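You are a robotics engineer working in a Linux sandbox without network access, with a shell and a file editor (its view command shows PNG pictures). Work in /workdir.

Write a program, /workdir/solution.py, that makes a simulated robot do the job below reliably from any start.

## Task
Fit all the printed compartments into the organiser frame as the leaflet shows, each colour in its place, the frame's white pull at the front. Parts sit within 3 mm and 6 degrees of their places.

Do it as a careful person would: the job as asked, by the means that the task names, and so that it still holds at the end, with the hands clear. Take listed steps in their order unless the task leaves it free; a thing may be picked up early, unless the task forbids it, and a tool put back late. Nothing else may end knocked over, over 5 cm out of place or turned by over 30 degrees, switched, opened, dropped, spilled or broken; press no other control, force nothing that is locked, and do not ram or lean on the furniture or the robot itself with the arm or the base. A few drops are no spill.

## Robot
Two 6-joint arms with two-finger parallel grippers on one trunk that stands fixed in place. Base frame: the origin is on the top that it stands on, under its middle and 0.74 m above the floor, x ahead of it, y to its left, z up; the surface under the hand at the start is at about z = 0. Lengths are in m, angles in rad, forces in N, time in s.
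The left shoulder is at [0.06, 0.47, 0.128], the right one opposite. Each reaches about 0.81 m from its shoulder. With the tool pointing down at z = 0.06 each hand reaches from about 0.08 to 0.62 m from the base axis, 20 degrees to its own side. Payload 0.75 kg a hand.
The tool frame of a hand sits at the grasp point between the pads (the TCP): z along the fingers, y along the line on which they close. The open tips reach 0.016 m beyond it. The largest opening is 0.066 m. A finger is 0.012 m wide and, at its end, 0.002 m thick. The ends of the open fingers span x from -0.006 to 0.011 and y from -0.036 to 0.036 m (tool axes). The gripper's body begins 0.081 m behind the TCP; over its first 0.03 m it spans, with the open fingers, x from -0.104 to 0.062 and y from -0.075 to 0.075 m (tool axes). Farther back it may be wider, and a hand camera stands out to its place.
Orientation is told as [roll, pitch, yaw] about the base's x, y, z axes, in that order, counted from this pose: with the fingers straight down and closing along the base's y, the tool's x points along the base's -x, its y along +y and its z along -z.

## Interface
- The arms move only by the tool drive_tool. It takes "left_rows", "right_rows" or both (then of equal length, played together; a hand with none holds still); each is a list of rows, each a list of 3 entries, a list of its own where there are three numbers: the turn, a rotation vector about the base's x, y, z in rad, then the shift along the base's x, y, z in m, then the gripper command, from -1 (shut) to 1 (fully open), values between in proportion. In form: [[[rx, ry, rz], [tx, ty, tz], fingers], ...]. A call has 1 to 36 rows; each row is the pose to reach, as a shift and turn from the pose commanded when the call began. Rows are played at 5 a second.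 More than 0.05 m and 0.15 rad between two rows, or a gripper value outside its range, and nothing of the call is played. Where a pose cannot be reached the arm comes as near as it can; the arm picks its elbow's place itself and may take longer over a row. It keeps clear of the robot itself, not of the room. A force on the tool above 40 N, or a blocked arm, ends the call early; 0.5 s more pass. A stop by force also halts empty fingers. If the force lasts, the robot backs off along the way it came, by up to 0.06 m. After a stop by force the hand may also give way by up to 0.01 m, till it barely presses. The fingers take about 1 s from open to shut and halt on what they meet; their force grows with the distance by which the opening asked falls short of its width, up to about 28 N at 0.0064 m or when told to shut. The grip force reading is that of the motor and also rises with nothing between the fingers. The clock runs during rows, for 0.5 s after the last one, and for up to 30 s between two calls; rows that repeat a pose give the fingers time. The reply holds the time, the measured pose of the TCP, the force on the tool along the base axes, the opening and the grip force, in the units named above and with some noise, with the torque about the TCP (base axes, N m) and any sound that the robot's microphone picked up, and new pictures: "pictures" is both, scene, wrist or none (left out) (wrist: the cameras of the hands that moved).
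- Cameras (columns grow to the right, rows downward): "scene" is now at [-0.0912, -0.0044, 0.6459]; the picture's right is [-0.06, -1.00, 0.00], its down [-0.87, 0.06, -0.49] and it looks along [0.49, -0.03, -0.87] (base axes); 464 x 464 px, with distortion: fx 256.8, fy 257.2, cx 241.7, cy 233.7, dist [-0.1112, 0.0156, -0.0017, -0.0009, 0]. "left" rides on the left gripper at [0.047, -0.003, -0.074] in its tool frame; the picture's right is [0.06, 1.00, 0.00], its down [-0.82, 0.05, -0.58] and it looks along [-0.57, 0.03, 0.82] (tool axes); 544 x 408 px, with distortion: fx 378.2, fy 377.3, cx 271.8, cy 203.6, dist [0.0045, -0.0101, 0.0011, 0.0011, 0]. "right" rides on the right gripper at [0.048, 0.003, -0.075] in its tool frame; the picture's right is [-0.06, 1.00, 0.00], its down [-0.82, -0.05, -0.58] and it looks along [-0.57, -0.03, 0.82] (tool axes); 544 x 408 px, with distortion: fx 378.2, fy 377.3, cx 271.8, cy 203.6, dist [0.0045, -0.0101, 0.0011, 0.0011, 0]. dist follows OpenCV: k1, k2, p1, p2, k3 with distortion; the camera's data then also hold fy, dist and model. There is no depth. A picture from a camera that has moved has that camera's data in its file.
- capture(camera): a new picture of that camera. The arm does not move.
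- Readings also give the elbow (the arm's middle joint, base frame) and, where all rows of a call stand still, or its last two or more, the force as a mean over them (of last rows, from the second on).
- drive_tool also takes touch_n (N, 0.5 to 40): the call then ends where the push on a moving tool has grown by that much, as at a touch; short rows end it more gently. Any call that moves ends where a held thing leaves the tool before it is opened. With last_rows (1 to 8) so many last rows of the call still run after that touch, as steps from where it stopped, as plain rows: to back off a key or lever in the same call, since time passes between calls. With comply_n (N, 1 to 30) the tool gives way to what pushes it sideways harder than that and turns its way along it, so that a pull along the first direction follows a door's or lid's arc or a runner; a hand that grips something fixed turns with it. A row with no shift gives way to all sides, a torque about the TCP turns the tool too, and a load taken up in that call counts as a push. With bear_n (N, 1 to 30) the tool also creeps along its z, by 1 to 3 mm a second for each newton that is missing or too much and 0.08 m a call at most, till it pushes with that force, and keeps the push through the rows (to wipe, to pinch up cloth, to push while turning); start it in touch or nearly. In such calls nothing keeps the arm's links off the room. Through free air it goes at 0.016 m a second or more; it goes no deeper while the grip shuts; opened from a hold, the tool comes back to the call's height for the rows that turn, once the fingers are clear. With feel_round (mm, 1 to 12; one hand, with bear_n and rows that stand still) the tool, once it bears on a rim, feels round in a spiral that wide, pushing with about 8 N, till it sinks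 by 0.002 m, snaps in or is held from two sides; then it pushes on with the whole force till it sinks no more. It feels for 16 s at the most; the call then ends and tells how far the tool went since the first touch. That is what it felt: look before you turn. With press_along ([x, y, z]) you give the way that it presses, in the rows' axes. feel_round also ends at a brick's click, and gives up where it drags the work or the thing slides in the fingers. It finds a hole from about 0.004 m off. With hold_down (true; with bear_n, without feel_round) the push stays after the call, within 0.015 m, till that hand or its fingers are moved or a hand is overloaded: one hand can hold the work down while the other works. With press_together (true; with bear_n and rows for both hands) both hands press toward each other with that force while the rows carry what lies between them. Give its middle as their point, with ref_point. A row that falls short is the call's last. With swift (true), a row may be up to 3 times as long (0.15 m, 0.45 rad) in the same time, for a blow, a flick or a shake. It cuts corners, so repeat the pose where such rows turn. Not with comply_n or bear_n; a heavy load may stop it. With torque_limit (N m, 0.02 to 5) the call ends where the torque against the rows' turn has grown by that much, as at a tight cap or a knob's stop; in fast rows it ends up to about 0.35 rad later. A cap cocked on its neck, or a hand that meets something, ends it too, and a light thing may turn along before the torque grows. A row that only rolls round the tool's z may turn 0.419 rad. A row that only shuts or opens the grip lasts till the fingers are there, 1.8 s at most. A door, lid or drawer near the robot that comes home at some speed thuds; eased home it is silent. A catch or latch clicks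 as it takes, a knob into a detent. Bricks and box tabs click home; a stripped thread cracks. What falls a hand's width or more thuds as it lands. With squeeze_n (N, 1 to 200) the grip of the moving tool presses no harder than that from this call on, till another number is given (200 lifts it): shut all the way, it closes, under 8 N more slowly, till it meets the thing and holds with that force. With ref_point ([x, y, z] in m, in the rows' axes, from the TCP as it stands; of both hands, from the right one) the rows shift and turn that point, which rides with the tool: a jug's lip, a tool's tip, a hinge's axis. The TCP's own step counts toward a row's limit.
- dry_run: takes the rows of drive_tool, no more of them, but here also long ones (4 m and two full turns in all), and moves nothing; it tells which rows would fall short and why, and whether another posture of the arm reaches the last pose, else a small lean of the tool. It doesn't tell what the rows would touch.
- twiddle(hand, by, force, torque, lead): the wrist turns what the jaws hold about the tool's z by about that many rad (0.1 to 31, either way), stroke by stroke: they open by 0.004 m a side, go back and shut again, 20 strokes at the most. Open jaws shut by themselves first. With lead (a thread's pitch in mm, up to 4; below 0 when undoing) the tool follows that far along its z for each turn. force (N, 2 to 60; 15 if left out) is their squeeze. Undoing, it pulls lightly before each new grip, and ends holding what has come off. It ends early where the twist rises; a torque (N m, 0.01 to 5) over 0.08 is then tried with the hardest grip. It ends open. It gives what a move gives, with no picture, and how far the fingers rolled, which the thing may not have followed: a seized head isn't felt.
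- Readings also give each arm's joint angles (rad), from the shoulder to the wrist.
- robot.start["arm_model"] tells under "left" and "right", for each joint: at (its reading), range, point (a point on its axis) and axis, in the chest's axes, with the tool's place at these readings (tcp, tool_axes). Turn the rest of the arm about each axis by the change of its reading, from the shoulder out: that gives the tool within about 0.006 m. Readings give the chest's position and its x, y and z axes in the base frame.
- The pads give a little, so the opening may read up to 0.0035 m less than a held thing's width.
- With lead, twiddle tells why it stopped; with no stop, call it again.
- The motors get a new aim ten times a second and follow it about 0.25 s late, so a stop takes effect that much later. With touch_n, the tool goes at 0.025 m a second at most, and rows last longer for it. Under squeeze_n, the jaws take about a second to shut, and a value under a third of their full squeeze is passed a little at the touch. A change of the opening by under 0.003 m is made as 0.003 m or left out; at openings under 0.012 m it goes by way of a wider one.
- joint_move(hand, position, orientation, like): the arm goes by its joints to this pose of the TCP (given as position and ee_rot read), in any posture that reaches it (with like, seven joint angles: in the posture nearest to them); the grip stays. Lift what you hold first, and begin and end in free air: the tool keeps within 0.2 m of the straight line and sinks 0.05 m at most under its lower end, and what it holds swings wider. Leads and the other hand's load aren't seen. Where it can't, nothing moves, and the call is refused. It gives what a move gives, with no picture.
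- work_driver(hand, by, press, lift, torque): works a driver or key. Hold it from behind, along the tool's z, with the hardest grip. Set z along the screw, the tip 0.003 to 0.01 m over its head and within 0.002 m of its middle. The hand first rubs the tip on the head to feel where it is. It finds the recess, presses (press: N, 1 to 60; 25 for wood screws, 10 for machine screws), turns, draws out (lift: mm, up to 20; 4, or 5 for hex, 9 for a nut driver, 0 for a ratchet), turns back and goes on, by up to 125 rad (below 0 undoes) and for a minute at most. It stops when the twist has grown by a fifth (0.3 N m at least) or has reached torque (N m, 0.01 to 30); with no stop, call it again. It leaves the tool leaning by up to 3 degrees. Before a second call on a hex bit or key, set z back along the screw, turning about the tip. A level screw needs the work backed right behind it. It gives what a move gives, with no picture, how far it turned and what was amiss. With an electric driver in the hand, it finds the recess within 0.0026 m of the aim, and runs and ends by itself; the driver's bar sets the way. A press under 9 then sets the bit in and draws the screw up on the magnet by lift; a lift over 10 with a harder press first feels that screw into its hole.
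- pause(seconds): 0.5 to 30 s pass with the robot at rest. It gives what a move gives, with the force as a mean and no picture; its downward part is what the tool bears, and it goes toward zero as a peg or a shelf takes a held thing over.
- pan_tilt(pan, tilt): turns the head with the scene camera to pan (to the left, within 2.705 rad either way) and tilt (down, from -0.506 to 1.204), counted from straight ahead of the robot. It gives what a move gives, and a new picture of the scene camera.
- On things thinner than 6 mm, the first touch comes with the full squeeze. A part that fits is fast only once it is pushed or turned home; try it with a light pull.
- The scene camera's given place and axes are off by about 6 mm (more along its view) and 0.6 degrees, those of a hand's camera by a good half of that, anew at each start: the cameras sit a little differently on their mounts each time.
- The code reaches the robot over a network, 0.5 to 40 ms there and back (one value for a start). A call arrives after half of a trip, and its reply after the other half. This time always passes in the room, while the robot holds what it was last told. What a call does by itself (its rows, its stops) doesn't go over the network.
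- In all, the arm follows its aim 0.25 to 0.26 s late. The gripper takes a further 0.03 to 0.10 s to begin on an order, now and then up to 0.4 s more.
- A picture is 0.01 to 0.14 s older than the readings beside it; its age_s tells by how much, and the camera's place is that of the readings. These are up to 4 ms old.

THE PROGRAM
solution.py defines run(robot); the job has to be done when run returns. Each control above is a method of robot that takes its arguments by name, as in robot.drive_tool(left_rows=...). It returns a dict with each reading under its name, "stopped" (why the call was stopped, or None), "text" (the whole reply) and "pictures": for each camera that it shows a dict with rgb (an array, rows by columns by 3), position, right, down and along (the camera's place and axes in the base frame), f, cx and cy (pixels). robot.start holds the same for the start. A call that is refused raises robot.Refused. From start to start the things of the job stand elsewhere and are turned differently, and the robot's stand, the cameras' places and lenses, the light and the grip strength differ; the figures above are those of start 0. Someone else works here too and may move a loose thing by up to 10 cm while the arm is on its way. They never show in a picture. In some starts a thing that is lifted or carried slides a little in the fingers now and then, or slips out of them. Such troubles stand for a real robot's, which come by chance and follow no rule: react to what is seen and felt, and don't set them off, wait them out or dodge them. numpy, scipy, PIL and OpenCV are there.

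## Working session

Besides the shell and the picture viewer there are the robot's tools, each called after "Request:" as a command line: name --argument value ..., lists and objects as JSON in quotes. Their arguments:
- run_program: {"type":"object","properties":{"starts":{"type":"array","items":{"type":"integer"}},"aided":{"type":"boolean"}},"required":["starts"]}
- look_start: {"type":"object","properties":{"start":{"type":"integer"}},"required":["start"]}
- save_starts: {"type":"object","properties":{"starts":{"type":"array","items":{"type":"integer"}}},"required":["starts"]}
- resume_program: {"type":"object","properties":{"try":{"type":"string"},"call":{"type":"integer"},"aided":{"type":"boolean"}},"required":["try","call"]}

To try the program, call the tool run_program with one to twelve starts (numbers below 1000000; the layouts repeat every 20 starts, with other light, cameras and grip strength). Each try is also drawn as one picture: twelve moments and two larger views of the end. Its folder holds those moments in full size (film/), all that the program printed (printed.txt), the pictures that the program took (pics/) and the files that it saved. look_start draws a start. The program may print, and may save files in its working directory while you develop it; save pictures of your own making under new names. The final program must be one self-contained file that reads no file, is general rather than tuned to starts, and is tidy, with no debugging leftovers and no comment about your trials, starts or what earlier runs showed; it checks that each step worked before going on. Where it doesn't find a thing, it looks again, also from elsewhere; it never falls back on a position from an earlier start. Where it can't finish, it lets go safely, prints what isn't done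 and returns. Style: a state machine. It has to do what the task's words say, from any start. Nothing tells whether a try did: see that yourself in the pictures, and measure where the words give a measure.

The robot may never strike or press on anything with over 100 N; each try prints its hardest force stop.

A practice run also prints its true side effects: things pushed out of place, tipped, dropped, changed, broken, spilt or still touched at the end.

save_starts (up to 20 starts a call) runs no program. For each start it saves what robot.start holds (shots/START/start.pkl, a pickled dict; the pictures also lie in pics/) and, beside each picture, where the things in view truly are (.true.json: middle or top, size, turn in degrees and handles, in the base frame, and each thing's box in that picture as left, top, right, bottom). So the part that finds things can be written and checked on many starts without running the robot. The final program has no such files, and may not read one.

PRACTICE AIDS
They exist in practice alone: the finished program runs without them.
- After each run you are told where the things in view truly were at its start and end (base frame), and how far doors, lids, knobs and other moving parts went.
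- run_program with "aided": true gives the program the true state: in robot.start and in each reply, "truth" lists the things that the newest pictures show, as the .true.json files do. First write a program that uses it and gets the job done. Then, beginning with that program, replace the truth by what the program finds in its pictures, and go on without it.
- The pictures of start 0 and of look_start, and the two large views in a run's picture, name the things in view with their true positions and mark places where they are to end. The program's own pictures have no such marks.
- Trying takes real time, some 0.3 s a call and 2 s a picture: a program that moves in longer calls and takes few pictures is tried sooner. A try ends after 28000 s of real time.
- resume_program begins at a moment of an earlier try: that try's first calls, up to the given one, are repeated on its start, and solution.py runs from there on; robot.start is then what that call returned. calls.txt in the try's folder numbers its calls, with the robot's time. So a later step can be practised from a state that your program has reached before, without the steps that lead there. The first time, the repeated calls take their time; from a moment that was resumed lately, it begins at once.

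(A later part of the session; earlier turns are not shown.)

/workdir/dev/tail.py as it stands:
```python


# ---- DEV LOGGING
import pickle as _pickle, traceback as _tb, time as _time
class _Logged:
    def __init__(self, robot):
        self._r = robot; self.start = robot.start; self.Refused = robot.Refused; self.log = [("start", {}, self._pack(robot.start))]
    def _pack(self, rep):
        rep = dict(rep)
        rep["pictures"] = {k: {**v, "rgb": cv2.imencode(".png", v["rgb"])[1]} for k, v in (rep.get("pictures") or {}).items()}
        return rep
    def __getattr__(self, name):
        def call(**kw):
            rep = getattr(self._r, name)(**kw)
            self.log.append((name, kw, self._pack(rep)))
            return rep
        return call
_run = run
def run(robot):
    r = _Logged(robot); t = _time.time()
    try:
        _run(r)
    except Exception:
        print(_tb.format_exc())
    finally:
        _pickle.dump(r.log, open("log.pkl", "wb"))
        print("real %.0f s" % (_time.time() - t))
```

```bash
cd /workdir && HOOK="hook_rep hook_off" python dev/replay.py 017_start4 98 86,88,91,97 84 2>&1 | grep -E "OFFSET|^\[" | cut -c1-150;  HOOK="hook_rep hook_off" python dev/replay.py 017_start0 80 "" 60 2>&1 | grep -E "OFFSET|^\[" | cut -c1-150
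```

```text
[84] insert l at [304.  50.  86.] err [ 0.2  0.2  0.1 -0.8 -0.1 -0.4] w42.6
[85] insert l at [304.  49. 109.] err [-0.1  0.1 -0.1 -0.6 -1.1 -0. ] w42.6
      [85] OFFSET [-0.3  0.2  0.2  1.5 -0.3 71.3] yaw of slot -88 tool -88
[86] ease l at [305.  51.  81.] err [-0.2 -0.2 -0.1  0.8  0.4  0.1] w42.6
      [86] OFFSET [ 0.2 -0.1 -0.2 -0.4  1.1 43.8] yaw of slot -88 tool -88
[87] ease l at [305.  51.  82.] err [ 0.4  0.2  0.1  0.3  0.2 -0.1] w42.6
      [87] OFFSET [-0.1  0.3  0.2 -0.4  0.1 44.2] yaw of slot -88 tool -88
[88] entered l at [304.  51.  63.] err [-0.2 -0.2  0.2 -0.2  0.8  0.8] w42.6
[89] insert l at [304.  50.  86.] err [ 0.1  0.1 -0.1 -0.5 -0.1 -1. ] w42.6
[90] insert l at [306.  46. 106.] err [ 0.1  0.1 -0.1 -2.2 -0.2 -3.6] w42.6
      [90] OFFSET [ 0.1  0.6 -0.1  4.7  1.8 69. ] yaw of slot -88 tool -88
[91] ease l at [306.  52.  85.] err [-0.2  0.1  0.1  1.8  1.1  4.1] w42.6
      [91] OFFSET [ 0.1 -0.2  0.1 -0.9  2.  47.8] yaw of slot -88 tool -88
[92] ease l at [305.  51.  81.] err [-0.4 -0.2 -0.   0.1  0.  -0.3] w42.6
      [92] OFFSET [ 0.2 -0.4 -0.   0.3  0.3 43.7] yaw of slot -88 tool -88
[93] entered l at [304.  51.  63.] err [ 0.1 -0.1  0.1 -0.2  0.3  0.9] w42.6
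[94] insert l at [304.  51.  86.] err [ 0.4  0.2  0.3 -0.4 -0.3 -1.3] w42.6
[95] insert l at [305.  43. 109.] err [ 0.3  0.2 -0.1  0.4 -0.8 -0.3] w42.6
      [95] OFFSET [-0.4  0.5 -0.1  8.5  0.1 71.9] yaw of slot -88 tool -88
[96] ease l at [304.  51.  81.] err [-0.1 -0.2  0.1 -0.8  0.3 -0. ] w42.6
      [96] OFFSET [ 0.3 -0.3 -0.   0.2 -0.5 43.8] yaw of slot -88 tool -88
[97] entered l at [304.  51.  62.] err [-0.1 -0.1 -0.2 -1.  -0.8  0.5] w42.6
[98] park l at [270. 456. 209.] err [ 0.5 -0.8  0.   0.  -4.2  9.3] w42.6
[array([-0. ,  0.2, -0.6,  1.5,  0.2, -1.2]), array([-0.1, -0. , -0.7,  2.1, -2.7,  3.3])] [array([-2.,  0.], dtype=float32), array([-2.8, -3.2], dtyp
[60] travel l at [495. 222. 132.] err [  0.3   1.7   0.    3.4   2.5 -10.3] w65.8
[61] grip l at [444. 178.  81.] err [ 0.2 -0.5 -0.3 -2.   1.   1.3] w65.8
[62] grip l at [447. 177.  69.] err [ 0.1 -0.2  0.1  0.4  0.3 -0.4] w65.8
[63] grip l at [447. 177.  50.] err [ 0.   0.2  0.2 -0.2  0.5  0.4] w65.8
[65] travel l at [293. -34. 117.] err [ 0.4  1.3  0.  -0.1 -0.3 -2.9] w42.6
      [65] OFFSET [-1.3 -0.  -0.3  1.6  1.  69. ] yaw of slot -93 tool 177
[66] ease l at [291. -30.  87.] err [ 0.4 -0.3  0.2  1.5  0.6 -5. ] w42.6
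      [66] OFFSET [ 0.4  0.1  0.2 -2.8  0.3 39.4] yaw of slot -93 tool 178
[67] entered l at [289. -31.  78.] err [-0.3 -0.1 -0.1  0.1  0.2  5.2] w42.6
      [68] OFFSET [ 0.2 -0.3 -0.1 -1.3 -1.3 30.4] yaw of slot -93 tool 177
[69] entered l at [287. -30.  78.] err [-0.4  0.2 -0.  -2.1  1.6  5.3] w42.6
[70] entered l at [288. -31.  78.] err [-0.4  0.3  0.  -2.   0.3  5.6] w42.6
[71] insert l at [289. -32. 102.] err [-0.6  0.2 -0.3 -0.8 -0.3 10.2] w42.6
[72] ease l at [288. -32.  96.] err [-0.5  0.2 -0.2 -1.7 -0.7  4.7] w42.6
      [72] OFFSET [-0.3 -0.6 -0.2 -0.2 -2.5 48.4] yaw of slot -93 tool 177
[73] entered l at [290. -30.  73.] err [ 0.1 -0.   0.2  0.6  0.9  0.1] w42.6
[74] lower l at [291. -32.  56.] err [-0.1 -0.3  0.1  1.   0.8  0.9] w42.6
      [74] OFFSET [ 0.7 -0.2  0.3 -1.   0.9  8.3] yaw of slot -93 tool 177
[76] release l at [291. -30. 100.] err [ 0.3 -0.2  0.2 -0.1  1.9  0.1] w53.7
[77] travel l at [211. 363. 154.] err [ 2.  -0.6 -0.3  3.1 -3.8 12.2] w65.7
[78] grip l at [232. 325.  79.] err [-0.   0.1  0.3 -2.9  2.9  0.4] w65.7
[79] grip l at [235. 322.  69.] err [-0.   0.1  0.2  0.2 -0.8 -0.2] w65.7
[80] grip l at [235. 323.  49.] err [ 0.3 -0.2 -0.   0.1  0.6 -0.6] w65.7
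[array([-0.2,  0.2, -0.3,  4.9,  0.8, -0.7]), array([-0. ,  0.1, -0.3,  1.8,  0.4, -5.3])] [array([-5.9,  2.6], dtype=float32), array([8.2, 3.1], dtyp
```

```bash
cd /workdir && HOOK="hook_rep hook_off" python dev/replay.py 017_start4 82 "" 64 2>&1 | grep -vE "search|sight_frame" | cut -c1-150
```

```text
[64] release l at [276.  13. 100.] err [ 0.1  0.3 -0.1 -0.8  0.2 -0.2] w53.6
   [64] fit fit_part n220 sup 0.83 cnt 108 [0.3 0.1 0.5 0.6 0.3 0.3] spread 0.64 0.20
[65] travel l at [192. 450. 144.] err [-1.7  1.   0.1 -1.8 -2.2 10.9] w65.6
   [65] fit fit_part n132 sup 0.71 cnt 54 [ 0.6  1.  -2.9 -0.9  1.3 -0.7] spread 1.16 0.61
[66] grip l at [241. 402.  69.] err [ 0.1 -0.  -0.2  0.4  0.5 -1.1] w65.6
   [66] fit fit_part n132 sup 0.72 cnt 64 [-0.2 -2.3 -0.3  0.7  3.8 -0.4] spread 0.81 0.21
[67] grip l at [242. 406.  61.] err [ 0.1 -0.   0.2  0.6  0.7  0.8] w65.6
[68] grip l at [241. 406.  39.] err [ 0.2  0.1  0.2 -0.8  0.6 -1. ] w65.6
[70] travel l at [306.  59. 109.] err [  1.    1.   -0.    0.5   1.9 -10.4] w42.6
   [70] fit fit_part n132 sup 0.56 cnt 36 [ 0.4  0.  -0.3  3.9 -0.4  2.8] spread 0.80 0.16
   [70] fit fit_part n132 sup 0.87 cnt 50 [  0.3   1.4  -0.2   5.7   0.1 -10.6] spread 0.44 0.09
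      [70] OFFSET [-1.   2.8  0.2 -9.9  1.  73.7] yaw of slot -88 tool -88
[71] ease l at [304.  51.  81.] err [-0.6 -0.4 -0.1 -0.1  0.3  0.4] w42.6
   [71] fit fit_part n132 sup 0.91 cnt 53 [ 0.1  0.2 -0.   0.1 -0.1 -0.1] spread 0.44 0.17
      [71] OFFSET [-0.1 -1.2  0.2 -0.1 -0.4 42.2] yaw of slot -88 tool -88
[72] entered l at [305.  51.  63.] err [0.4 0.1 0.  0.  0.6 0. ] w42.6
[73] insert l at [305.  49.  87.] err [ 0.6  0.1  0.1  0.4 -0.7 -0.8] w42.6
[74] insert l at [306.  57. 110.] err [ 0.4  0.   0.2  1.2 -0.7 -0.1] w42.6
   [74] fit fit_part n132 sup 0.82 cnt 47 [ 0.  -0.2  0.  -0.1 -0.   0. ] spread 0.49 0.19
      [74] OFFSET [ 0.3  0.9  0.1 -7.   1.3 73.7] yaw of slot -88 tool -88
[75] ease l at [304.  50.  81.] err [-0.1 -0.1 -0.2 -0.3 -0.4  0.7] w42.6
   [75] fit fit_part n132 sup 0.86 cnt 49 [ 0.1  0.2  0.   0.1 -0.  -0. ] spread 0.48 0.19
      [75] OFFSET [-0.4 -0.6 -0.1  0.3 -0.6 42.9] yaw of slot -88 tool -88
[76] entered l at [304.  51.  63.] err [-0.2  0.3 -0.1 -0.5  0.6 -0. ] w42.6
[77] insert l at [305.  50.  87.] err [ 0.1 -0.   0.2 -0.2  0.4 -1.2] w42.6
[78] insert l at [309.  53. 111.] err [-0.  -0.1  0.1 -0.1 -1.1  0.3] w42.6
   [78] fit fit_part n132 sup 0.83 cnt 47 [ 0.1 -0.  -0.  -0.  -0.  -0.1] spread 0.48 0.18
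      [78] OFFSET [ 0.3  0.9  0.  -3.   3.9 73.6] yaw of slot -88 tool -88
[79] ease l at [304.  51.  81.] err [-0.   0.  -0.  -0.7  1.7 -0.5] w42.6
   [79] fit fit_part n132 sup 0.85 cnt 48 [ 0.1  0.   0.1  0.  -0.  -0. ] spread 0.46 0.18
      [79] OFFSET [-0.8 -0.6 -0.2 -0.7 -0.8 42.4] yaw of slot -88 tool -88
[80] entered l at [305.  50.  70.] err [-0.6 -0.2  0.1  0.7 -0.6  7.1] w42.6
   [81] fit fit_part n132 sup 0.82 cnt 48 [ 0.   0.8 -0.   0.  -0.1 -0. ] spread 0.47 0.18
      [81] OFFSET [ 0.6  0.4  0.1 -0.2  0.9 33.6] yaw of slot -88 tool -88
[82] entered l at [305.  49.  68.] err [-0.6 -0.1 -0.1  0.6 -1.1  6.3] w42.6
end
[array([-0.1,  0.2, -0.5,  1.5,  0.1, -1.2]), array([-0.1, -0. , -0.7,  2.1, -2.7,  3.3])] [array([-2.,  0.], dtype=float32), array([-2.8, -3.2], dtyp
```

```bash
cd /workdir && ls && wc -l src/*.py && cat dev/build.sh && ls dev && cat src/a_geometry.py
```

```text
dev
pics
runs
shots
solution.py
src
start0
  322 src/a_geometry.py
  268 src/b_vision.py
  233 src/c_arm.py
  304 src/d_plan.py
  192 src/e_scene.py
  513 src/f_job.py
 1832 total
#!/bin/bash
cd /workdir && cat src/[a-z]_*.py dev/hook.py "$@" dev/tail.py > solution.py && python -m pyflakes solution.py 2>/dev/null; python -c "import ast;ast.parse(open('solution.py').read())"
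a.png
b.png
base.py
build.sh
cal.pkl
calib.py
exp_dry.py
fall_016_0.pkl
fall_016_1.pkl
fall_016_2.pkl
fall_016_3.pkl
fall_016_39.pkl
fall_016_4.pkl
hook.py
hook_app.py
hook_drop.py
hook_off.py
hook_rep.py
kin0.py
lib.py
mkcal.py
mkfall.py
mont.py
mont0.png
mont1.png
park.py
q1.py
q2.py
q3.py
q4.py
q5.py
q6.py
q7.py
replay.py
show.py
src_013
src_016
sub.py
t1.py
t10.py
t11.py
t12.py
t14.py
t15.py
t16.py
t17.py
t18.py
t19.py
t2.py
t3.py
t4.py
t5.py
t6.py
t7.py
t8.py
t9.py
tail.py
"""Fits the printed compartments into the organiser frame, as the leaflet shows.

The head camera finds the things roughly. The hand cameras then fit edge models to them, so every
grip and every insertion is steered by the pose of the thing relative to the fingers.
"""
import cv2
import numpy as np
from scipy.spatial.transform import Rotation

MM = 0.001
DEG = np.pi / 180
inv = np.linalg.inv
norm = np.linalg.norm

# The leaflet's plan from above, the pull at its lower edge, and the order of its steps.
PLAN = ("OOTTT",
        "OYRBB",
        "WGRVA",
        "WZPAA")
STEPS = (("T", "teal"), ("O", "orange"), ("B", "blue"), ("R", "red"), ("Y", "yellow"),
         ("V", "purple"), ("G", "green"), ("W", "white"), ("P", "pink"), ("Z", "yellow"),
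         ("A", "grey"))

PITCH = 45 * MM
PART_HALF = 22 * MM
PART_HEIGHT = 38 * MM
FRAME_HALF = np.array([118, 95.5]) * MM
FRAME_FLOOR = 8 * MM
FRAME_HEIGHT = 28 * MM
BOARD_HEIGHT = 9 * MM
TIPPED = 55 * DEG
LEAFLET_HALF = 210 * MM
POLE_FOOT = 55 * MM
FULL_OPENING = 66 * MM
PAD = np.array([2.4, 0, 16]) * MM  # between the fingertips, in the tool frame
DOWN = np.diag([-1.0, 1, -1, 1])  # the tool pointing straight down


# ---------------------------------------------------------------------------------- geometry

def shift(x=0.0, y=0.0, z=0.0):
    pose = np.eye(4)
    pose[:3, 3] = x, y, z
    return pose


def turn(axis, angle):
    """Rotation about the x, y or z axis (0, 1, 2)."""
    i, j = (axis + 1) % 3, (axis + 2) % 3
    pose = np.eye(4)
    pose[i, i] = pose[j, j] = np.cos(angle)
    pose[j, i], pose[i, j] = np.sin(angle), -np.sin(angle)
    return pose


def planar(x, y, yaw, z=0.0):
    return shift(x, y, z) @ turn(2, yaw)


def flat(pose):
    """The x, y and yaw of a pose."""
    return np.array([pose[0, 3], pose[1, 3], np.arctan2(pose[1, 0], pose[0, 0])])


def from_twist(twist):
    """The pose of a rotation vector and a shift."""
    pose = shift(*twist[3:])
    pose[:3, :3] = Rotation.from_rotvec(twist[:3]).as_matrix()
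    return pose


def to_twist(pose):
    return np.r_[Rotation.from_matrix(pose[:3, :3]).as_rotvec(), pose[:3, 3]]


def apply(pose, points):
    return points @ pose[:3, :3].T + pose[:3, 3]


def wrap(angle):
    return (angle + np.pi) % (2 * np.pi) - np.pi


def tilt(pose):
    return np.arccos(np.clip(pose[2, 2], -1, 1))


def grid(*axes):
    return np.stack(np.meshgrid(*axes, indexing="ij"), -1).reshape(-1, len(axes))


CUBE = grid((-1.0, 1.0), (-1.0, 1.0), (-1.0, 1.0))


class Boxes:
    """A set of boxes, each given by its pose and its half sizes."""

    def __init__(self, items=()):
        self.items = list(items)
        self.inverse = np.array([inv(pose) for pose, _ in self.items]).reshape(-1, 4, 4)
        self.half = np.array([half for _, half in self.items]).reshape(-1, 1, 3)

    def __add__(self, other):
        return Boxes(self.items + other.items)

    def at(self, pose):
        return Boxes((pose @ own, half) for own, half in self.items)

    def corners(self):
        return [apply(pose, CUBE * half) for pose, half in self.items]

    def local(self, points):
        return points @ self.inverse[:, :3, :3].transpose(0, 2, 1) + self.inverse[:, None, :3, 3]

    def distance(self, points):
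        """From each point to the nearest box; negative inside of one."""
        out = np.abs(self.local(points)) - self.half
        each = norm(np.maximum(out, 0), axis=2) + np.minimum(out.max(2), 0)
        return each.min(0, initial=1.0)

    def hide(self, points, eye):
        """Which of the points cannot be seen from the eye."""
        start = self.local(points)
        way = self.local(eye[None]) - start + 1e-12
        half = self.half - 0.15 * MM
        a, b = (-half - start) / way, (half - start) / way
        enter, leave = np.minimum(a, b).max(2), np.maximum(a, b).min(2)
        return (np.maximum(enter, 0) < np.minimum(leave, 1)).any(0)


def box(low, high):
    """A box between two corners, given in millimetres."""
    low, high = np.array(low) * MM, np.array(high) * MM
    return Boxes([(shift(*(low + high) / 2), (high - low) / 2)])


# ------------------------------------------------------------------------------------ models

# Colours as lines in the plane (log red/blue, log green/magenta), counted from neutral.
HUES = {
    "wood": ((0.33, 0.05), (0.75, 0.07)),
    "neutral": ((-0.05, 0.0), (0.06, 0.01)),
    "orange": ((0.95, -0.06), (1.2, -0.03), (1.8, 0.08), (2.9, 0.4)),
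    "yellow": ((1.0, 0.35), (3.0, 1.15)),
    "red": ((0.82, -0.34), (1.25, -0.75), (1.9, -1.25)),
    "pink": ((0.45, -0.42), (0.85, -0.9)),
    "purple": ((-0.3, -0.35), (-0.8, -0.7)),
    "blue": ((-0.55, -0.06), (-1.1, 0.0), (-1.7, 0.13)),
    "teal": ((-0.45, 0.3), (-1.9, 1.0)),
    "green": ((0.15, 0.5), (-0.25, 1.2)),
}
HUE = {name: index for index, name in enumerate(HUES)}
ANY_HUE = -1
ANY_VIEW = (-1e3, 1e3)


def edge(start, end, side, hue, step=0, view=ANY_VIEW, spacing=3.0):
    """Samples of a straight edge (mm). Its surface lies towards `side` and has the given hue.

    `step` tells if that surface is brighter (1) or darker (-1) than what lies beyond the edge.
    The edge shows only while the slope of the line of sight towards `side` is within `view`.
    """
    start, end = np.array(start, float), np.array(end, float)
    count = round(norm(end - start) / spacing)
    points = start + (np.arange(count)[:, None] + 0.5) / count * (end - start)
    rest = np.r_[(end - start) / norm(end - start), side, hue, step, view]
    return np.c_[points * MM, np.tile(rest, (count, 1))]


def contour(start, end, normal_a, normal_b, hue):
    """An edge between two faces, for the views in which just one of them shows."""
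    a, b = (np.array(normal) / norm(normal) for normal in (normal_a, normal_b))
    limit = norm(a - b) / norm(a + b)
    return edge(start, end, -(a + b), hue, view=(-limit, limit))


def edges_at(pose, edges):
    rotation = pose[:3, :3].T
    return np.c_[apply(pose, edges[:, :3]), edges[:, 3:6] @ rotation, edges[:, 6:9] @ rotation,
                 edges[:, 9:]]


INWARD, OUTWARD = (-1, 0, 0), (1, 0, 0)


class Part:
    """A compartment. Its frame lies under its middle, with the axes of the organiser frame."""

    def __init__(self, letter, colour):
        self.colour = colour
        self.hue = HUE.get(colour, HUE["neutral"])
        cells = PITCH * np.array([(column - 2, 1.5 - row) for row, line in enumerate(PLAN)
                                  for column, mark in enumerate(line) if mark == letter])
        self.slot = shift(*cells.mean(0), FRAME_FLOOR)
        self.cells = cells - cells.mean(0)
        self.symmetries = [quarter for quarter in (turn(2, k * np.pi / 2) for k in range(4))
                           if all(self.covers(quarter[:2, :2] @ cell, MM) for cell in self.cells)]
        self.body = self.core = self.walls = self.bulk = Boxes()
        edges, outline = [], []
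        for cell in self.cells:
            self.body += box((-22, -22, 0), (22, 22, 38)).at(shift(*cell))
            self.core += box((-21.5, -21.5, 4), (21.5, 21.5, 38)).at(shift(*cell))
            self.walls += box((-21, -21, 4), (21, 21, 6.7)).at(shift(*cell))
            for k in range(4):
                face = planar(*cell, k * np.pi / 2)
                shared = self.covers(cell + PITCH * face[:2, 0])
                wall, lines = self.divider() if shared else self.outer_wall()
                self.walls += wall.at(face)
                self.bulk += box((0, -19.5, 4), (22, 19.5, 38)).at(face)
                edges += [edges_at(face, line) for line in lines]
                if not shared:
                    ends = [end for end in (1, -1) if not self.covers(cell + end * PITCH * face[:2, 1])]
                    outline += [edges_at(face, line) for line in self.wall_outline(ends)]
        self.edges, self.outline = np.vstack(edges), np.vstack(outline)
        self.corners = np.vstack(self.body.corners())
        self.pose = None
        self.seated = False
        self.attempts = 0

    def covers(self, point, within=PITCH / 2):
        return np.abs(self.cells - point).max(1).min() <= within + 1e-6

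    def outer_wall(self):
        return box((20, -22, 4), (22, 22, 38)), [
            edge((20, -17, 38), (20, 17, 38), OUTWARD, self.hue, 1),
            edge((22, -17, 38), (22, 17, 38), INWARD, self.hue, view=(0.02, 9)),
            edge((22, -17, 4), (22, 17, 4), INWARD, self.hue, view=(-1, -0.1))]

    def divider(self):
        return box((21, -22, 4), (24, 22, 30)), [
            edge((21, -16, 30), (21, 16, 30), OUTWARD, self.hue, 1)]

    def wall_outline(self, ends):
        chamfer = (4, 0, -3.3)
        return [edge((22, -17, 38), (22, 17, 38), (-1, 0, -1), self.hue),
                contour((22, -17, 4), (22, 17, 4), OUTWARD, chamfer, self.hue),
                contour((18.7, -15, 0), (18.7, 15, 0), chamfer, (0, 0, -1), self.hue),
                *(contour((22, 20.2 * end, 6), (22, 20.2 * end, 36), OUTWARD, (1, end, 0), self.hue)
                  for end in ends)]

    def model(self, pose):
        """The edges and the solids of the part: its rims, or its outline if it is tipped over."""
        if tilt(pose) > TIPPED:
            return edges_at(pose, self.outline), self.bulk.at(pose)
        return edges_at(pose, self.edges), self.walls.at(pose)


class Frame:
    """The organiser frame. Its frame lies under the middle of the grid, the pull towards -y."""

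    def __init__(self):
        grey, edges = HUE["neutral"], []
        self.body = box((-118, -95.5, 0), (118, 95.5, 27))
        self.pull = box((-35, -107.5, 8), (35, -95.5, 22))
        self.halo = box((-123, -100, 0), (123, 100, 28)) + box((-42, -114, 8), (42, -95, 22))
        self.walls = self.pull + box((-118, -95.5, 0), (118, 95.5, 8))
        for k in range(4):
            side = turn(2, k * np.pi / 2)
            a, b = np.roll(FRAME_HALF, k) / MM
            self.walls += box((a - 5, -b, 0), (a, b, 25.5)).at(side)
            self.walls += box((a - 3, -b, 0), (a - 2, b, 28)).at(side)
            lines = [edge((a - 2.3, 6 - b, 28), (a - 2.3, b - 6, 28), INWARD, grey, -1, (1.2, 9)),
                     edge((a - 4.8, 8 - b, 11.5), (a - 4.8, b - 8, 11.5), INWARD, grey, 1, (0.15, 9))]
            for u, v in ((4 - b, -40), (40, b - 4)) if k == 3 else ((4 - b, b - 4),):
                lines += [edge((a, u, 3), (a, v, 3), INWARD, grey, -1, (-9, -0.1)),
                          edge((a, u, 25.5), (a, v, 25.5), INWARD, grey, -1, (0.05, 0.8))]
            edges += [edges_at(side, line) for line in lines]
            for cell in PITCH * grid(np.arange(5) - 2, np.arange(4) - 1.5):
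                edges += [edges_at(shift(*cell) @ side, line) for line in (
                    edge((18.76, -16, 8), (18.76, 16, 8), OUTWARD, grey, 0, (-9, 0.6), 4),
                    edge((21.8, -16, 11.5), (21.8, 16, 11.5), OUTWARD, grey, 1, spacing=4))]
        self.edges = np.vstack(edges)
        self.pose = None


def finger_section(back, opening):
    """The x and y limits (mm) of a finger, so many millimetres behind its tip."""
    inner = opening / MM / 2
    outer = inner + 1.75 + min(0.444 * back, 14.3 + 0.15 * back)
    return (-2.5 - 0.36 * back, 7.3 + 0.2 * back), (inner + 0.1 * back - 0.1, outer)


def finger_points(opening, backs=(0, 3, 6, 9, 12, 16, 20, 25, 32, 43, 70)):
    """Points on the finger on the tool's +y side."""
    points = []
    for back in backs:
        xs, ys = finger_section(back, opening)
        points.append(grid(np.linspace(*xs, 3), ys, [16 - back]))
    return np.vstack(points) * MM


def finger_edges(opening):
    """The outlines of both fingers, as their own camera sees them."""
    def corner(back, i, j, side):
        xs, ys = finger_section(back, opening)
        return np.array([xs[i], side * ys[j], 16 - back])

    return np.vstack([line for s in (1, -1) for line in (
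        edge(corner(4, 1, 1, s), corner(36, 1, 1, s), (-1, -s, 0), ANY_HUE, -1, spacing=1.5),
        edge(corner(6, 0, 0, s), corner(54, 0, 0, s), (1, s, 0), ANY_HUE, -1, spacing=2),
        edge(corner(0, 1, 0, s) - (1, 0, 0), corner(0, 0, 0, s) + (1, 0, 0), (0, s, -1), ANY_HUE,
             -1, spacing=0.6))])


HAND_BODY = MM * np.vstack([
    grid(np.linspace(-104, 62, 8), np.linspace(-75, 75, 7), [-81]),
    grid((-104, 0, 70), (-75, 0, 75), (-111, -150))])


def hand_points(opening):
    finger = finger_points(opening)
    return np.vstack([finger, finger * (1, -1, 1), HAND_BODY])


LEAFLET = box((0, -210, 0), (30, 210, 300)).at(turn(1, 27 * DEG))  # from its lower edge
TABLE = box((-200, -1000, -50), (1000, 1000, 0))
POLE = box((-30, -30, 0), (30, 30, 700))
ARM_FEET = box((-50, 370, 0), (160, 570, 30)) + box((-50, -570, 0), (160, -370, 30))
BOARD = box((-150, -130, 0), (150, 130, 9))
BOARD_EDGES = np.vstack([
    edges_at(turn(2, k * np.pi / 2), edge((a, -b, 9), (a, b, 9), INWARD, HUE["wood"], 1))
    for k, (a, b) in enumerate(2 * [(150, 130), (130, 150)])])
```

```bash
cd /workdir && cat src/b_vision.py
```

```text
# ------------------------------------------------------------------------------------ vision

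CHROMA_LOW, CHROMA_STEP, CHROMA_BINS = -3.5, 0.02, 350


def hue_distances():
    """For each hue, its distance from every bin of the chroma plane."""
    tables = []
    for line in HUES.values():
        image = np.ones((CHROMA_BINS, CHROMA_BINS), np.uint8)
        bins = np.round((np.array(line) - CHROMA_LOW) / CHROMA_STEP).astype(np.int32)
        cv2.polylines(image, [bins], False, 0)
        tables.append(cv2.distanceTransform(image, cv2.DIST_L2, 5) * CHROMA_STEP)
    return np.array(tables)


HUE_DISTANCE = hue_distances()


class Fit:
    """The outcome of fitting edges: a motion of the model and how well the picture backs it."""

    def __init__(self, motion, support=0.0, count=0, spread=np.full(6, np.inf)):
        self.motion, self.support, self.count, self.spread = motion, support, count, spread

    def good(self, support=0.45):
        return self.support >= support and self.count >= 20

    def complete(self):
        """Whether the picture fixes all six degrees of freedom by itself."""
        return self.good(0.55) and (self.spread < np.repeat((0.3 * DEG, 0.6 * MM), 3)).all()


class Picture:
    """A picture with its camera's pose. `hidden` are convex point sets that block the view."""

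    def __init__(self, shot, pose, hidden=(), neutral=None):
        self.shot, self.pose = shot, pose
        rgb = shot["rgb"].astype(np.float32)
        self.tone = cv2.GaussianBlur(np.sqrt(rgb), (0, 0), 0.7)
        self.clear = np.ones(rgb.shape[:2], np.uint8)
        for points in hidden:
            self.mask(points)
        log = np.log(cv2.GaussianBlur(rgb, (0, 0), 0.8) + 6)
        self.chroma = np.dstack([log[..., 0] - log[..., 2],
                                 log[..., 1] - (log[..., 0] + log[..., 2]) / 2])
        self.light = log.mean(2)
        self.neutral = self.find_neutral() if neutral is None else neutral
        bins = np.round((self.chroma - self.neutral - CHROMA_LOW) / CHROMA_STEP).astype(int)
        self.bins = tuple(np.clip(bins, 0, CHROMA_BINS - 1).transpose(2, 0, 1)[::-1])
        self.hues = HUE_DISTANCE.argmin(0).astype(np.uint8)[self.bins]
        wood = self.light[(self.hues == HUE["wood"]) & (self.clear > 0)]
        self.light -= np.percentile(wood if wood.size > 500 else self.light, 70)

    def project(self, points):
        """The pixels of points; far outside of the picture for those that it cannot show."""
        x, y, z = apply(inv(self.pose), points).T
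        x, y = x / np.maximum(z, MM), y / np.maximum(z, MM)
        k1, k2, p1, p2, _ = self.shot["dist"]
        r = np.minimum(x * x + y * y, 2.5)
        gain = 1 + k1 * r + k2 * r * r
        return np.c_[
            self.shot["f"] * (x * gain + 2 * p1 * x * y + p2 * (r + 2 * x * x)) + self.shot["cx"],
            self.shot["fy"] * (y * gain + 2 * p2 * x * y + p1 * (r + 2 * y * y)) + self.shot["cy"]]

    @staticmethod
    def sample(image, pixels, method=cv2.INTER_LINEAR):
        return cv2.remap(image, pixels.astype(np.float32), None, method)

    def silhouette(self, points, margin=0):
        """The pixels that a convex body covers."""
        image = np.zeros_like(self.clear)
        depth = (points - self.pose[:3, 3]) @ self.pose[:3, 2] - 20 * MM
        ahead, behind = np.flatnonzero(depth > 0), np.flatnonzero(depth <= 0)
        if not len(ahead):
            return image
        a, b = grid(ahead, behind).T
        cuts = points[a] + (points[b] - points[a]) * (depth[a] / (depth[a] - depth[b]))[:, None]
        pixels = self.project(np.vstack([points[ahead], cuts]))
        outline = cv2.convexHull(np.clip(pixels, -3e4, 3e4).round().astype(np.int32))
        return cv2.polylines(cv2.fillConvexPoly(image, outline, 1), [outline], True, 1, 2 * margin + 1)

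    def covered(self, boxes):
        return sum(map(self.silhouette, boxes.corners()), np.zeros_like(self.clear)) > 0

    def mask(self, points, margin=2):
        self.clear &= 1 - self.silhouette(points, margin)

    def keep(self, points):
        self.clear &= self.silhouette(points)

    def find_neutral(self):
        """The camera's colour cast, from the dark grey frame in the middle of the table."""
        pixels = self.project(grid(np.linspace(0.15, 0.5, 100), np.linspace(-0.2, 0.2, 100), [0]))
        clear, light, chroma = (self.sample(image, pixels[None], cv2.INTER_NEAREST)[0]
                                for image in (self.clear, self.light, self.chroma))
        pale = (clear > 0) & (np.abs(chroma) < (0.5, 0.2)).all(1)
        dark = pale & (light < np.percentile(self.light, 90) - 0.6)
        return np.median(chroma[dark], 0) if dark.sum() > 50 else np.zeros(2)

    def likeness(self, colour):
        """From -1 to 1 for each pixel: how much it looks like that colour."""
        hue = HUE.get(colour, HUE["neutral"])
        lead = np.delete(HUE_DISTANCE, hue, 0).min(0) - HUE_DISTANCE[hue]
        score = np.clip(lead[self.bins] / 0.15, -1, 1)
        if colour == "white":
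            score = np.minimum(score, np.clip((self.light + 0.95) / 0.25, 0, 1))
        elif colour == "grey":
            score = np.minimum(score, np.clip((-0.3 - self.light) / 0.3, 0, 1))
        return score.astype(np.float32)

    def top_view(self, score, middle, radius, step):
        """A square map of the score on the level plane through `middle`, indexed [y, x]."""
        axis = np.arange(-round(radius / step), round(radius / step) + 1) * step
        points = grid(axis, axis, [0])[:, (1, 0, 2)] + middle
        pixels = self.project(points).reshape(len(axis), len(axis), 2)
        return self.sample(score * self.clear, pixels), axis

    def peaks(self, score, middle, radius, size, count):
        """Where the score is highest over patches of about that size."""
        step = 4 * MM
        view, axis = self.top_view(score, middle, radius, step)
        view = cv2.GaussianBlur(np.maximum(view, 0), (0, 0), size / step / 3)
        found = []
        while len(found) < count and view.max() > 0.12:
            place = cv2.minMaxLoc(view)[3]
            found.append(middle[:2] + axis[list(place)])
            cv2.circle(view, place, round(size / step), 0, -1)
        return found

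    def search(self, score, body, guess, reach, sweep):
        """Slides and turns a body's silhouette over the score. Returns its pose and the match.

        The match is 1 where the score is full inside of the silhouette and least around it.
        """
        corners = body.corners()
        size = norm(np.vstack(corners)[:, :2], axis=1).max()
        eye, pose = self.pose[:3, 3], guess
        for step, turn_step in ((size / 16, 8 * DEG), (size / 32, 3 * DEG), (size / 50, DEG)):
            middle = apply(pose, np.vstack(corners)).mean(0)
            ring = max(2, round(6 * MM / step))
            half = round((size + 40 * MM) / step) + ring
            slide = round(reach / step)
            view, _ = self.top_view(score, middle, (half + slide) * step, step)
            results = []
            for angle in turn_step * np.arange(-(sweep // turn_step), sweep // turn_step + 1):
                turned = shift(*pose[:3, 3]) @ turn(2, angle) @ shift(*-pose[:3, 3]) @ pose
                inside = np.zeros((2 * half + 1,) * 2, np.float32)
                for points in corners:
                    rays = apply(turned, points) - eye
                    cast = eye[:2] + rays[:, :2] * (middle[2] - eye[2]) / rays[:, 2:]
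                    pixels = np.round(((cast - middle[:2]) / step + half) * 16).astype(np.int32)
                    cv2.fillConvexPoly(inside, cv2.convexHull(pixels), 1, shift=4)
                around = 0.3 * (cv2.dilate(inside, np.ones((2 * ring + 1,) * 2, np.uint8)) - inside)
                response = cv2.matchTemplate(view, inside - around, cv2.TM_CCORR) - around.sum()
                _, total, _, place = cv2.minMaxLoc(response)
                results.append((total, shift(*(np.array(place) - slide) * step) @ turned,
                                total / max(inside.sum(), 1)))
            _, pose, match = max(results, key=lambda result: result[0])
            reach, sweep = max(4 * step, reach / 3), 1.6 * turn_step
        return pose, match

    def mean(self, score, points):
        """The mean score at those of the points that are in clear view, and their number."""
        if not len(points):
            return 0.0, 0
        pixels = self.project(points)[None]
        seen = self.sample(self.clear, pixels, cv2.INTER_NEAREST) > 0
        return self.sample(score, pixels)[seen].sum() / max(seen.sum(), 1), seen.sum()

    def visible(self, edges, solids):
        eye = self.pose[:3, 3]
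        sight = eye - edges[:, :3]
        upward = np.cross(edges[:, 3:6], edges[:, 6:9])
        slope = (sight * edges[:, 6:9]).sum(1) / np.abs((sight * upward).sum(1))
        pixels = self.project(edges[:, :3])
        keep = ((slope > edges[:, 11]) & (slope < edges[:, 12]) & (pixels > 4).all(1)
                & (pixels < np.array(self.clear.shape[::-1]) - 5).all(1))
        columns, rows = pixels[keep].astype(int).T
        edges = edges[keep][self.clear[rows, columns] > 0]
        return edges[~solids.hide(edges[:, :3], eye)]

    def crossings(self, edges, pixels, normals, width):
        """Along each edge's normal: for every offset, the nearest fitting step and its weight."""
        offsets = np.arange(-2 * width, 2 * width + 1) / 2
        line = np.arange(-2 * width - 20, 2 * width + 21) / 2
        spots = pixels[:, None] + line[:, None] * normals[:, None]
        along = normals[:, None, ::-1] * (1, -1)
        tone = sum(self.sample(self.tone, spots + k * along, cv2.INTER_CUBIC)
                   for k in (-2, 0, 2)) / 3
        change = tone[:, 22:-18] - tone[:, 18:-22]
        strength = np.where(edges[:, 10:11] == 0, norm(change, axis=2),
                            change.sum(2) * edges[:, 10:11] / np.sqrt(3))
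        matches = self.sample(self.hues, spots, cv2.INTER_NEAREST) == edges[:, 9:10]
        within, beyond = (np.any([matches[:, 20 + k:20 + k + len(offsets)] for k in ks], 0)
                          for ks in ((3, 6, 10, 15, 20), (-4, -8)))
        hue_fits = (edges[:, 9:10] == ANY_HUE) | within | (beyond & (edges[:, 10:11] == 1))
        before, after = np.roll(strength, 1, 1), np.roll(strength, -1, 1)
        peak = (strength > before) & (strength >= after) & (strength > 0.25) & hue_fits
        peak[:, [0, -1]] = False
        exact = offsets + (after - before) / 4 / np.maximum(2 * strength - before - after, 1e-6)
        index = np.arange(len(offsets))
        left = np.maximum.accumulate(np.where(peak, index, -1000), 1)
        right = np.minimum.accumulate(np.where(peak, index, 1000)[:, ::-1], 1)[:, ::-1]
        nearest = np.clip(np.where(index - left < right - index, left, right), 0, index[-1])
        weight = peak * np.clip((strength - 0.15) / 0.45, 0, 1)
        return (np.take_along_axis(exact * peak, nearest, 1),
                np.take_along_axis(weight, nearest, 1))

    def fit(self, edges, solids, pivot, sigma, blockers=Boxes()):
        """Moves a model onto the picture's edges, from many starts around where it is expected.

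        `sigma` is how far it may turn and shift, in the axes of `pivot`. The model's own `solids`
        move with it, the `blockers` do not.
        """
        random = np.random.default_rng(0)
        sigma = np.maximum(sigma, 1e-6)
        state = np.zeros(6)

        def motion(scaled):
            return pivot @ from_twist(scaled * sigma) @ inv(pivot)

        for starts, scatter, windows in ((400, 1.2, (6, 4, 3, 2, 1.4, 1)), (80, 0.3, (3, 2, 1.4, 1)),
                                         (1, 0.0, (1.4, 1, 0.8, 0.8))):
            moved = motion(state)
            seen = self.visible(edges_at(moved, edges), solids.at(moved) + blockers)
            if len(seen) < 20:
                return Fit(np.eye(4))
            points = seen[:, :3]
            pixels = self.project(points)
            normals = (self.project(points + 1e-4 * seen[:, 3:6]) - pixels)[:, ::-1] * (1, -1)
            normals /= norm(normals, axis=1)[:, None]
            towards = self.project(points + 1e-4 * seen[:, 6:9]) - pixels
            normals *= np.sign((towards * normals).sum(1))[:, None]
            slopes = np.stack([
                ((self.project(apply(motion(state + nudge) @ inv(moved), points)) - pixels)
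                 * normals).sum(1) / 1e-3 for nudge in 1e-3 * np.eye(6)], 1)
            width = int(np.clip(2.5 * scatter * norm(slopes, axis=1).max(), 4, 60))
            nearest, strength = self.crossings(seen, pixels, normals, width)
            squares = (slopes[:, :, None] * slopes[:, None]).reshape(-1, 36)
            steps = random.normal(0, scatter, (starts, 6)) * random.uniform(0.3, 1, (starts, 1))
            steps[0] = 0
            rows = np.arange(len(seen))
            for window in windows:
                offsets = steps @ slopes.T
                columns = np.clip((2 * (offsets + width) + 0.5).astype(int), 0, 4 * width)
                misses = nearest[rows, columns] - offsets
                weights = strength[rows, columns] * np.exp(-0.5 * (misses / window) ** 2)
                stiffness = (weights @ squares).reshape(-1, 6, 6) / window ** 2
                pull = (weights * misses) @ slopes / window ** 2 - 2 * (state + steps)
                steps = steps + np.linalg.solve(stiffness + 2 * np.eye(6), pull[..., None])[..., 0]
            best = np.argmax(weights.sum(1) - ((state + steps) ** 2).sum(1))
            state = state + steps[best]
        spread = sigma * np.sqrt(np.diag(inv(stiffness[best] + 1e-6 * np.eye(6))))
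        return Fit(motion(state), weights[best].mean(), weights[best].sum(), spread)


def sigmas(turns, shifts):
    """Six spreads from degrees and millimetres; single numbers hold for all three axes."""
    return np.r_[np.ones(3) * turns * DEG, np.ones(3) * shifts * MM]


def camera_pose(shot):
    pose = shift(*shot["position"])
    pose[:3, :3] = Rotation.from_matrix(np.c_[shot["right"], shot["down"], shot["along"]]).as_matrix()
    return pose
```

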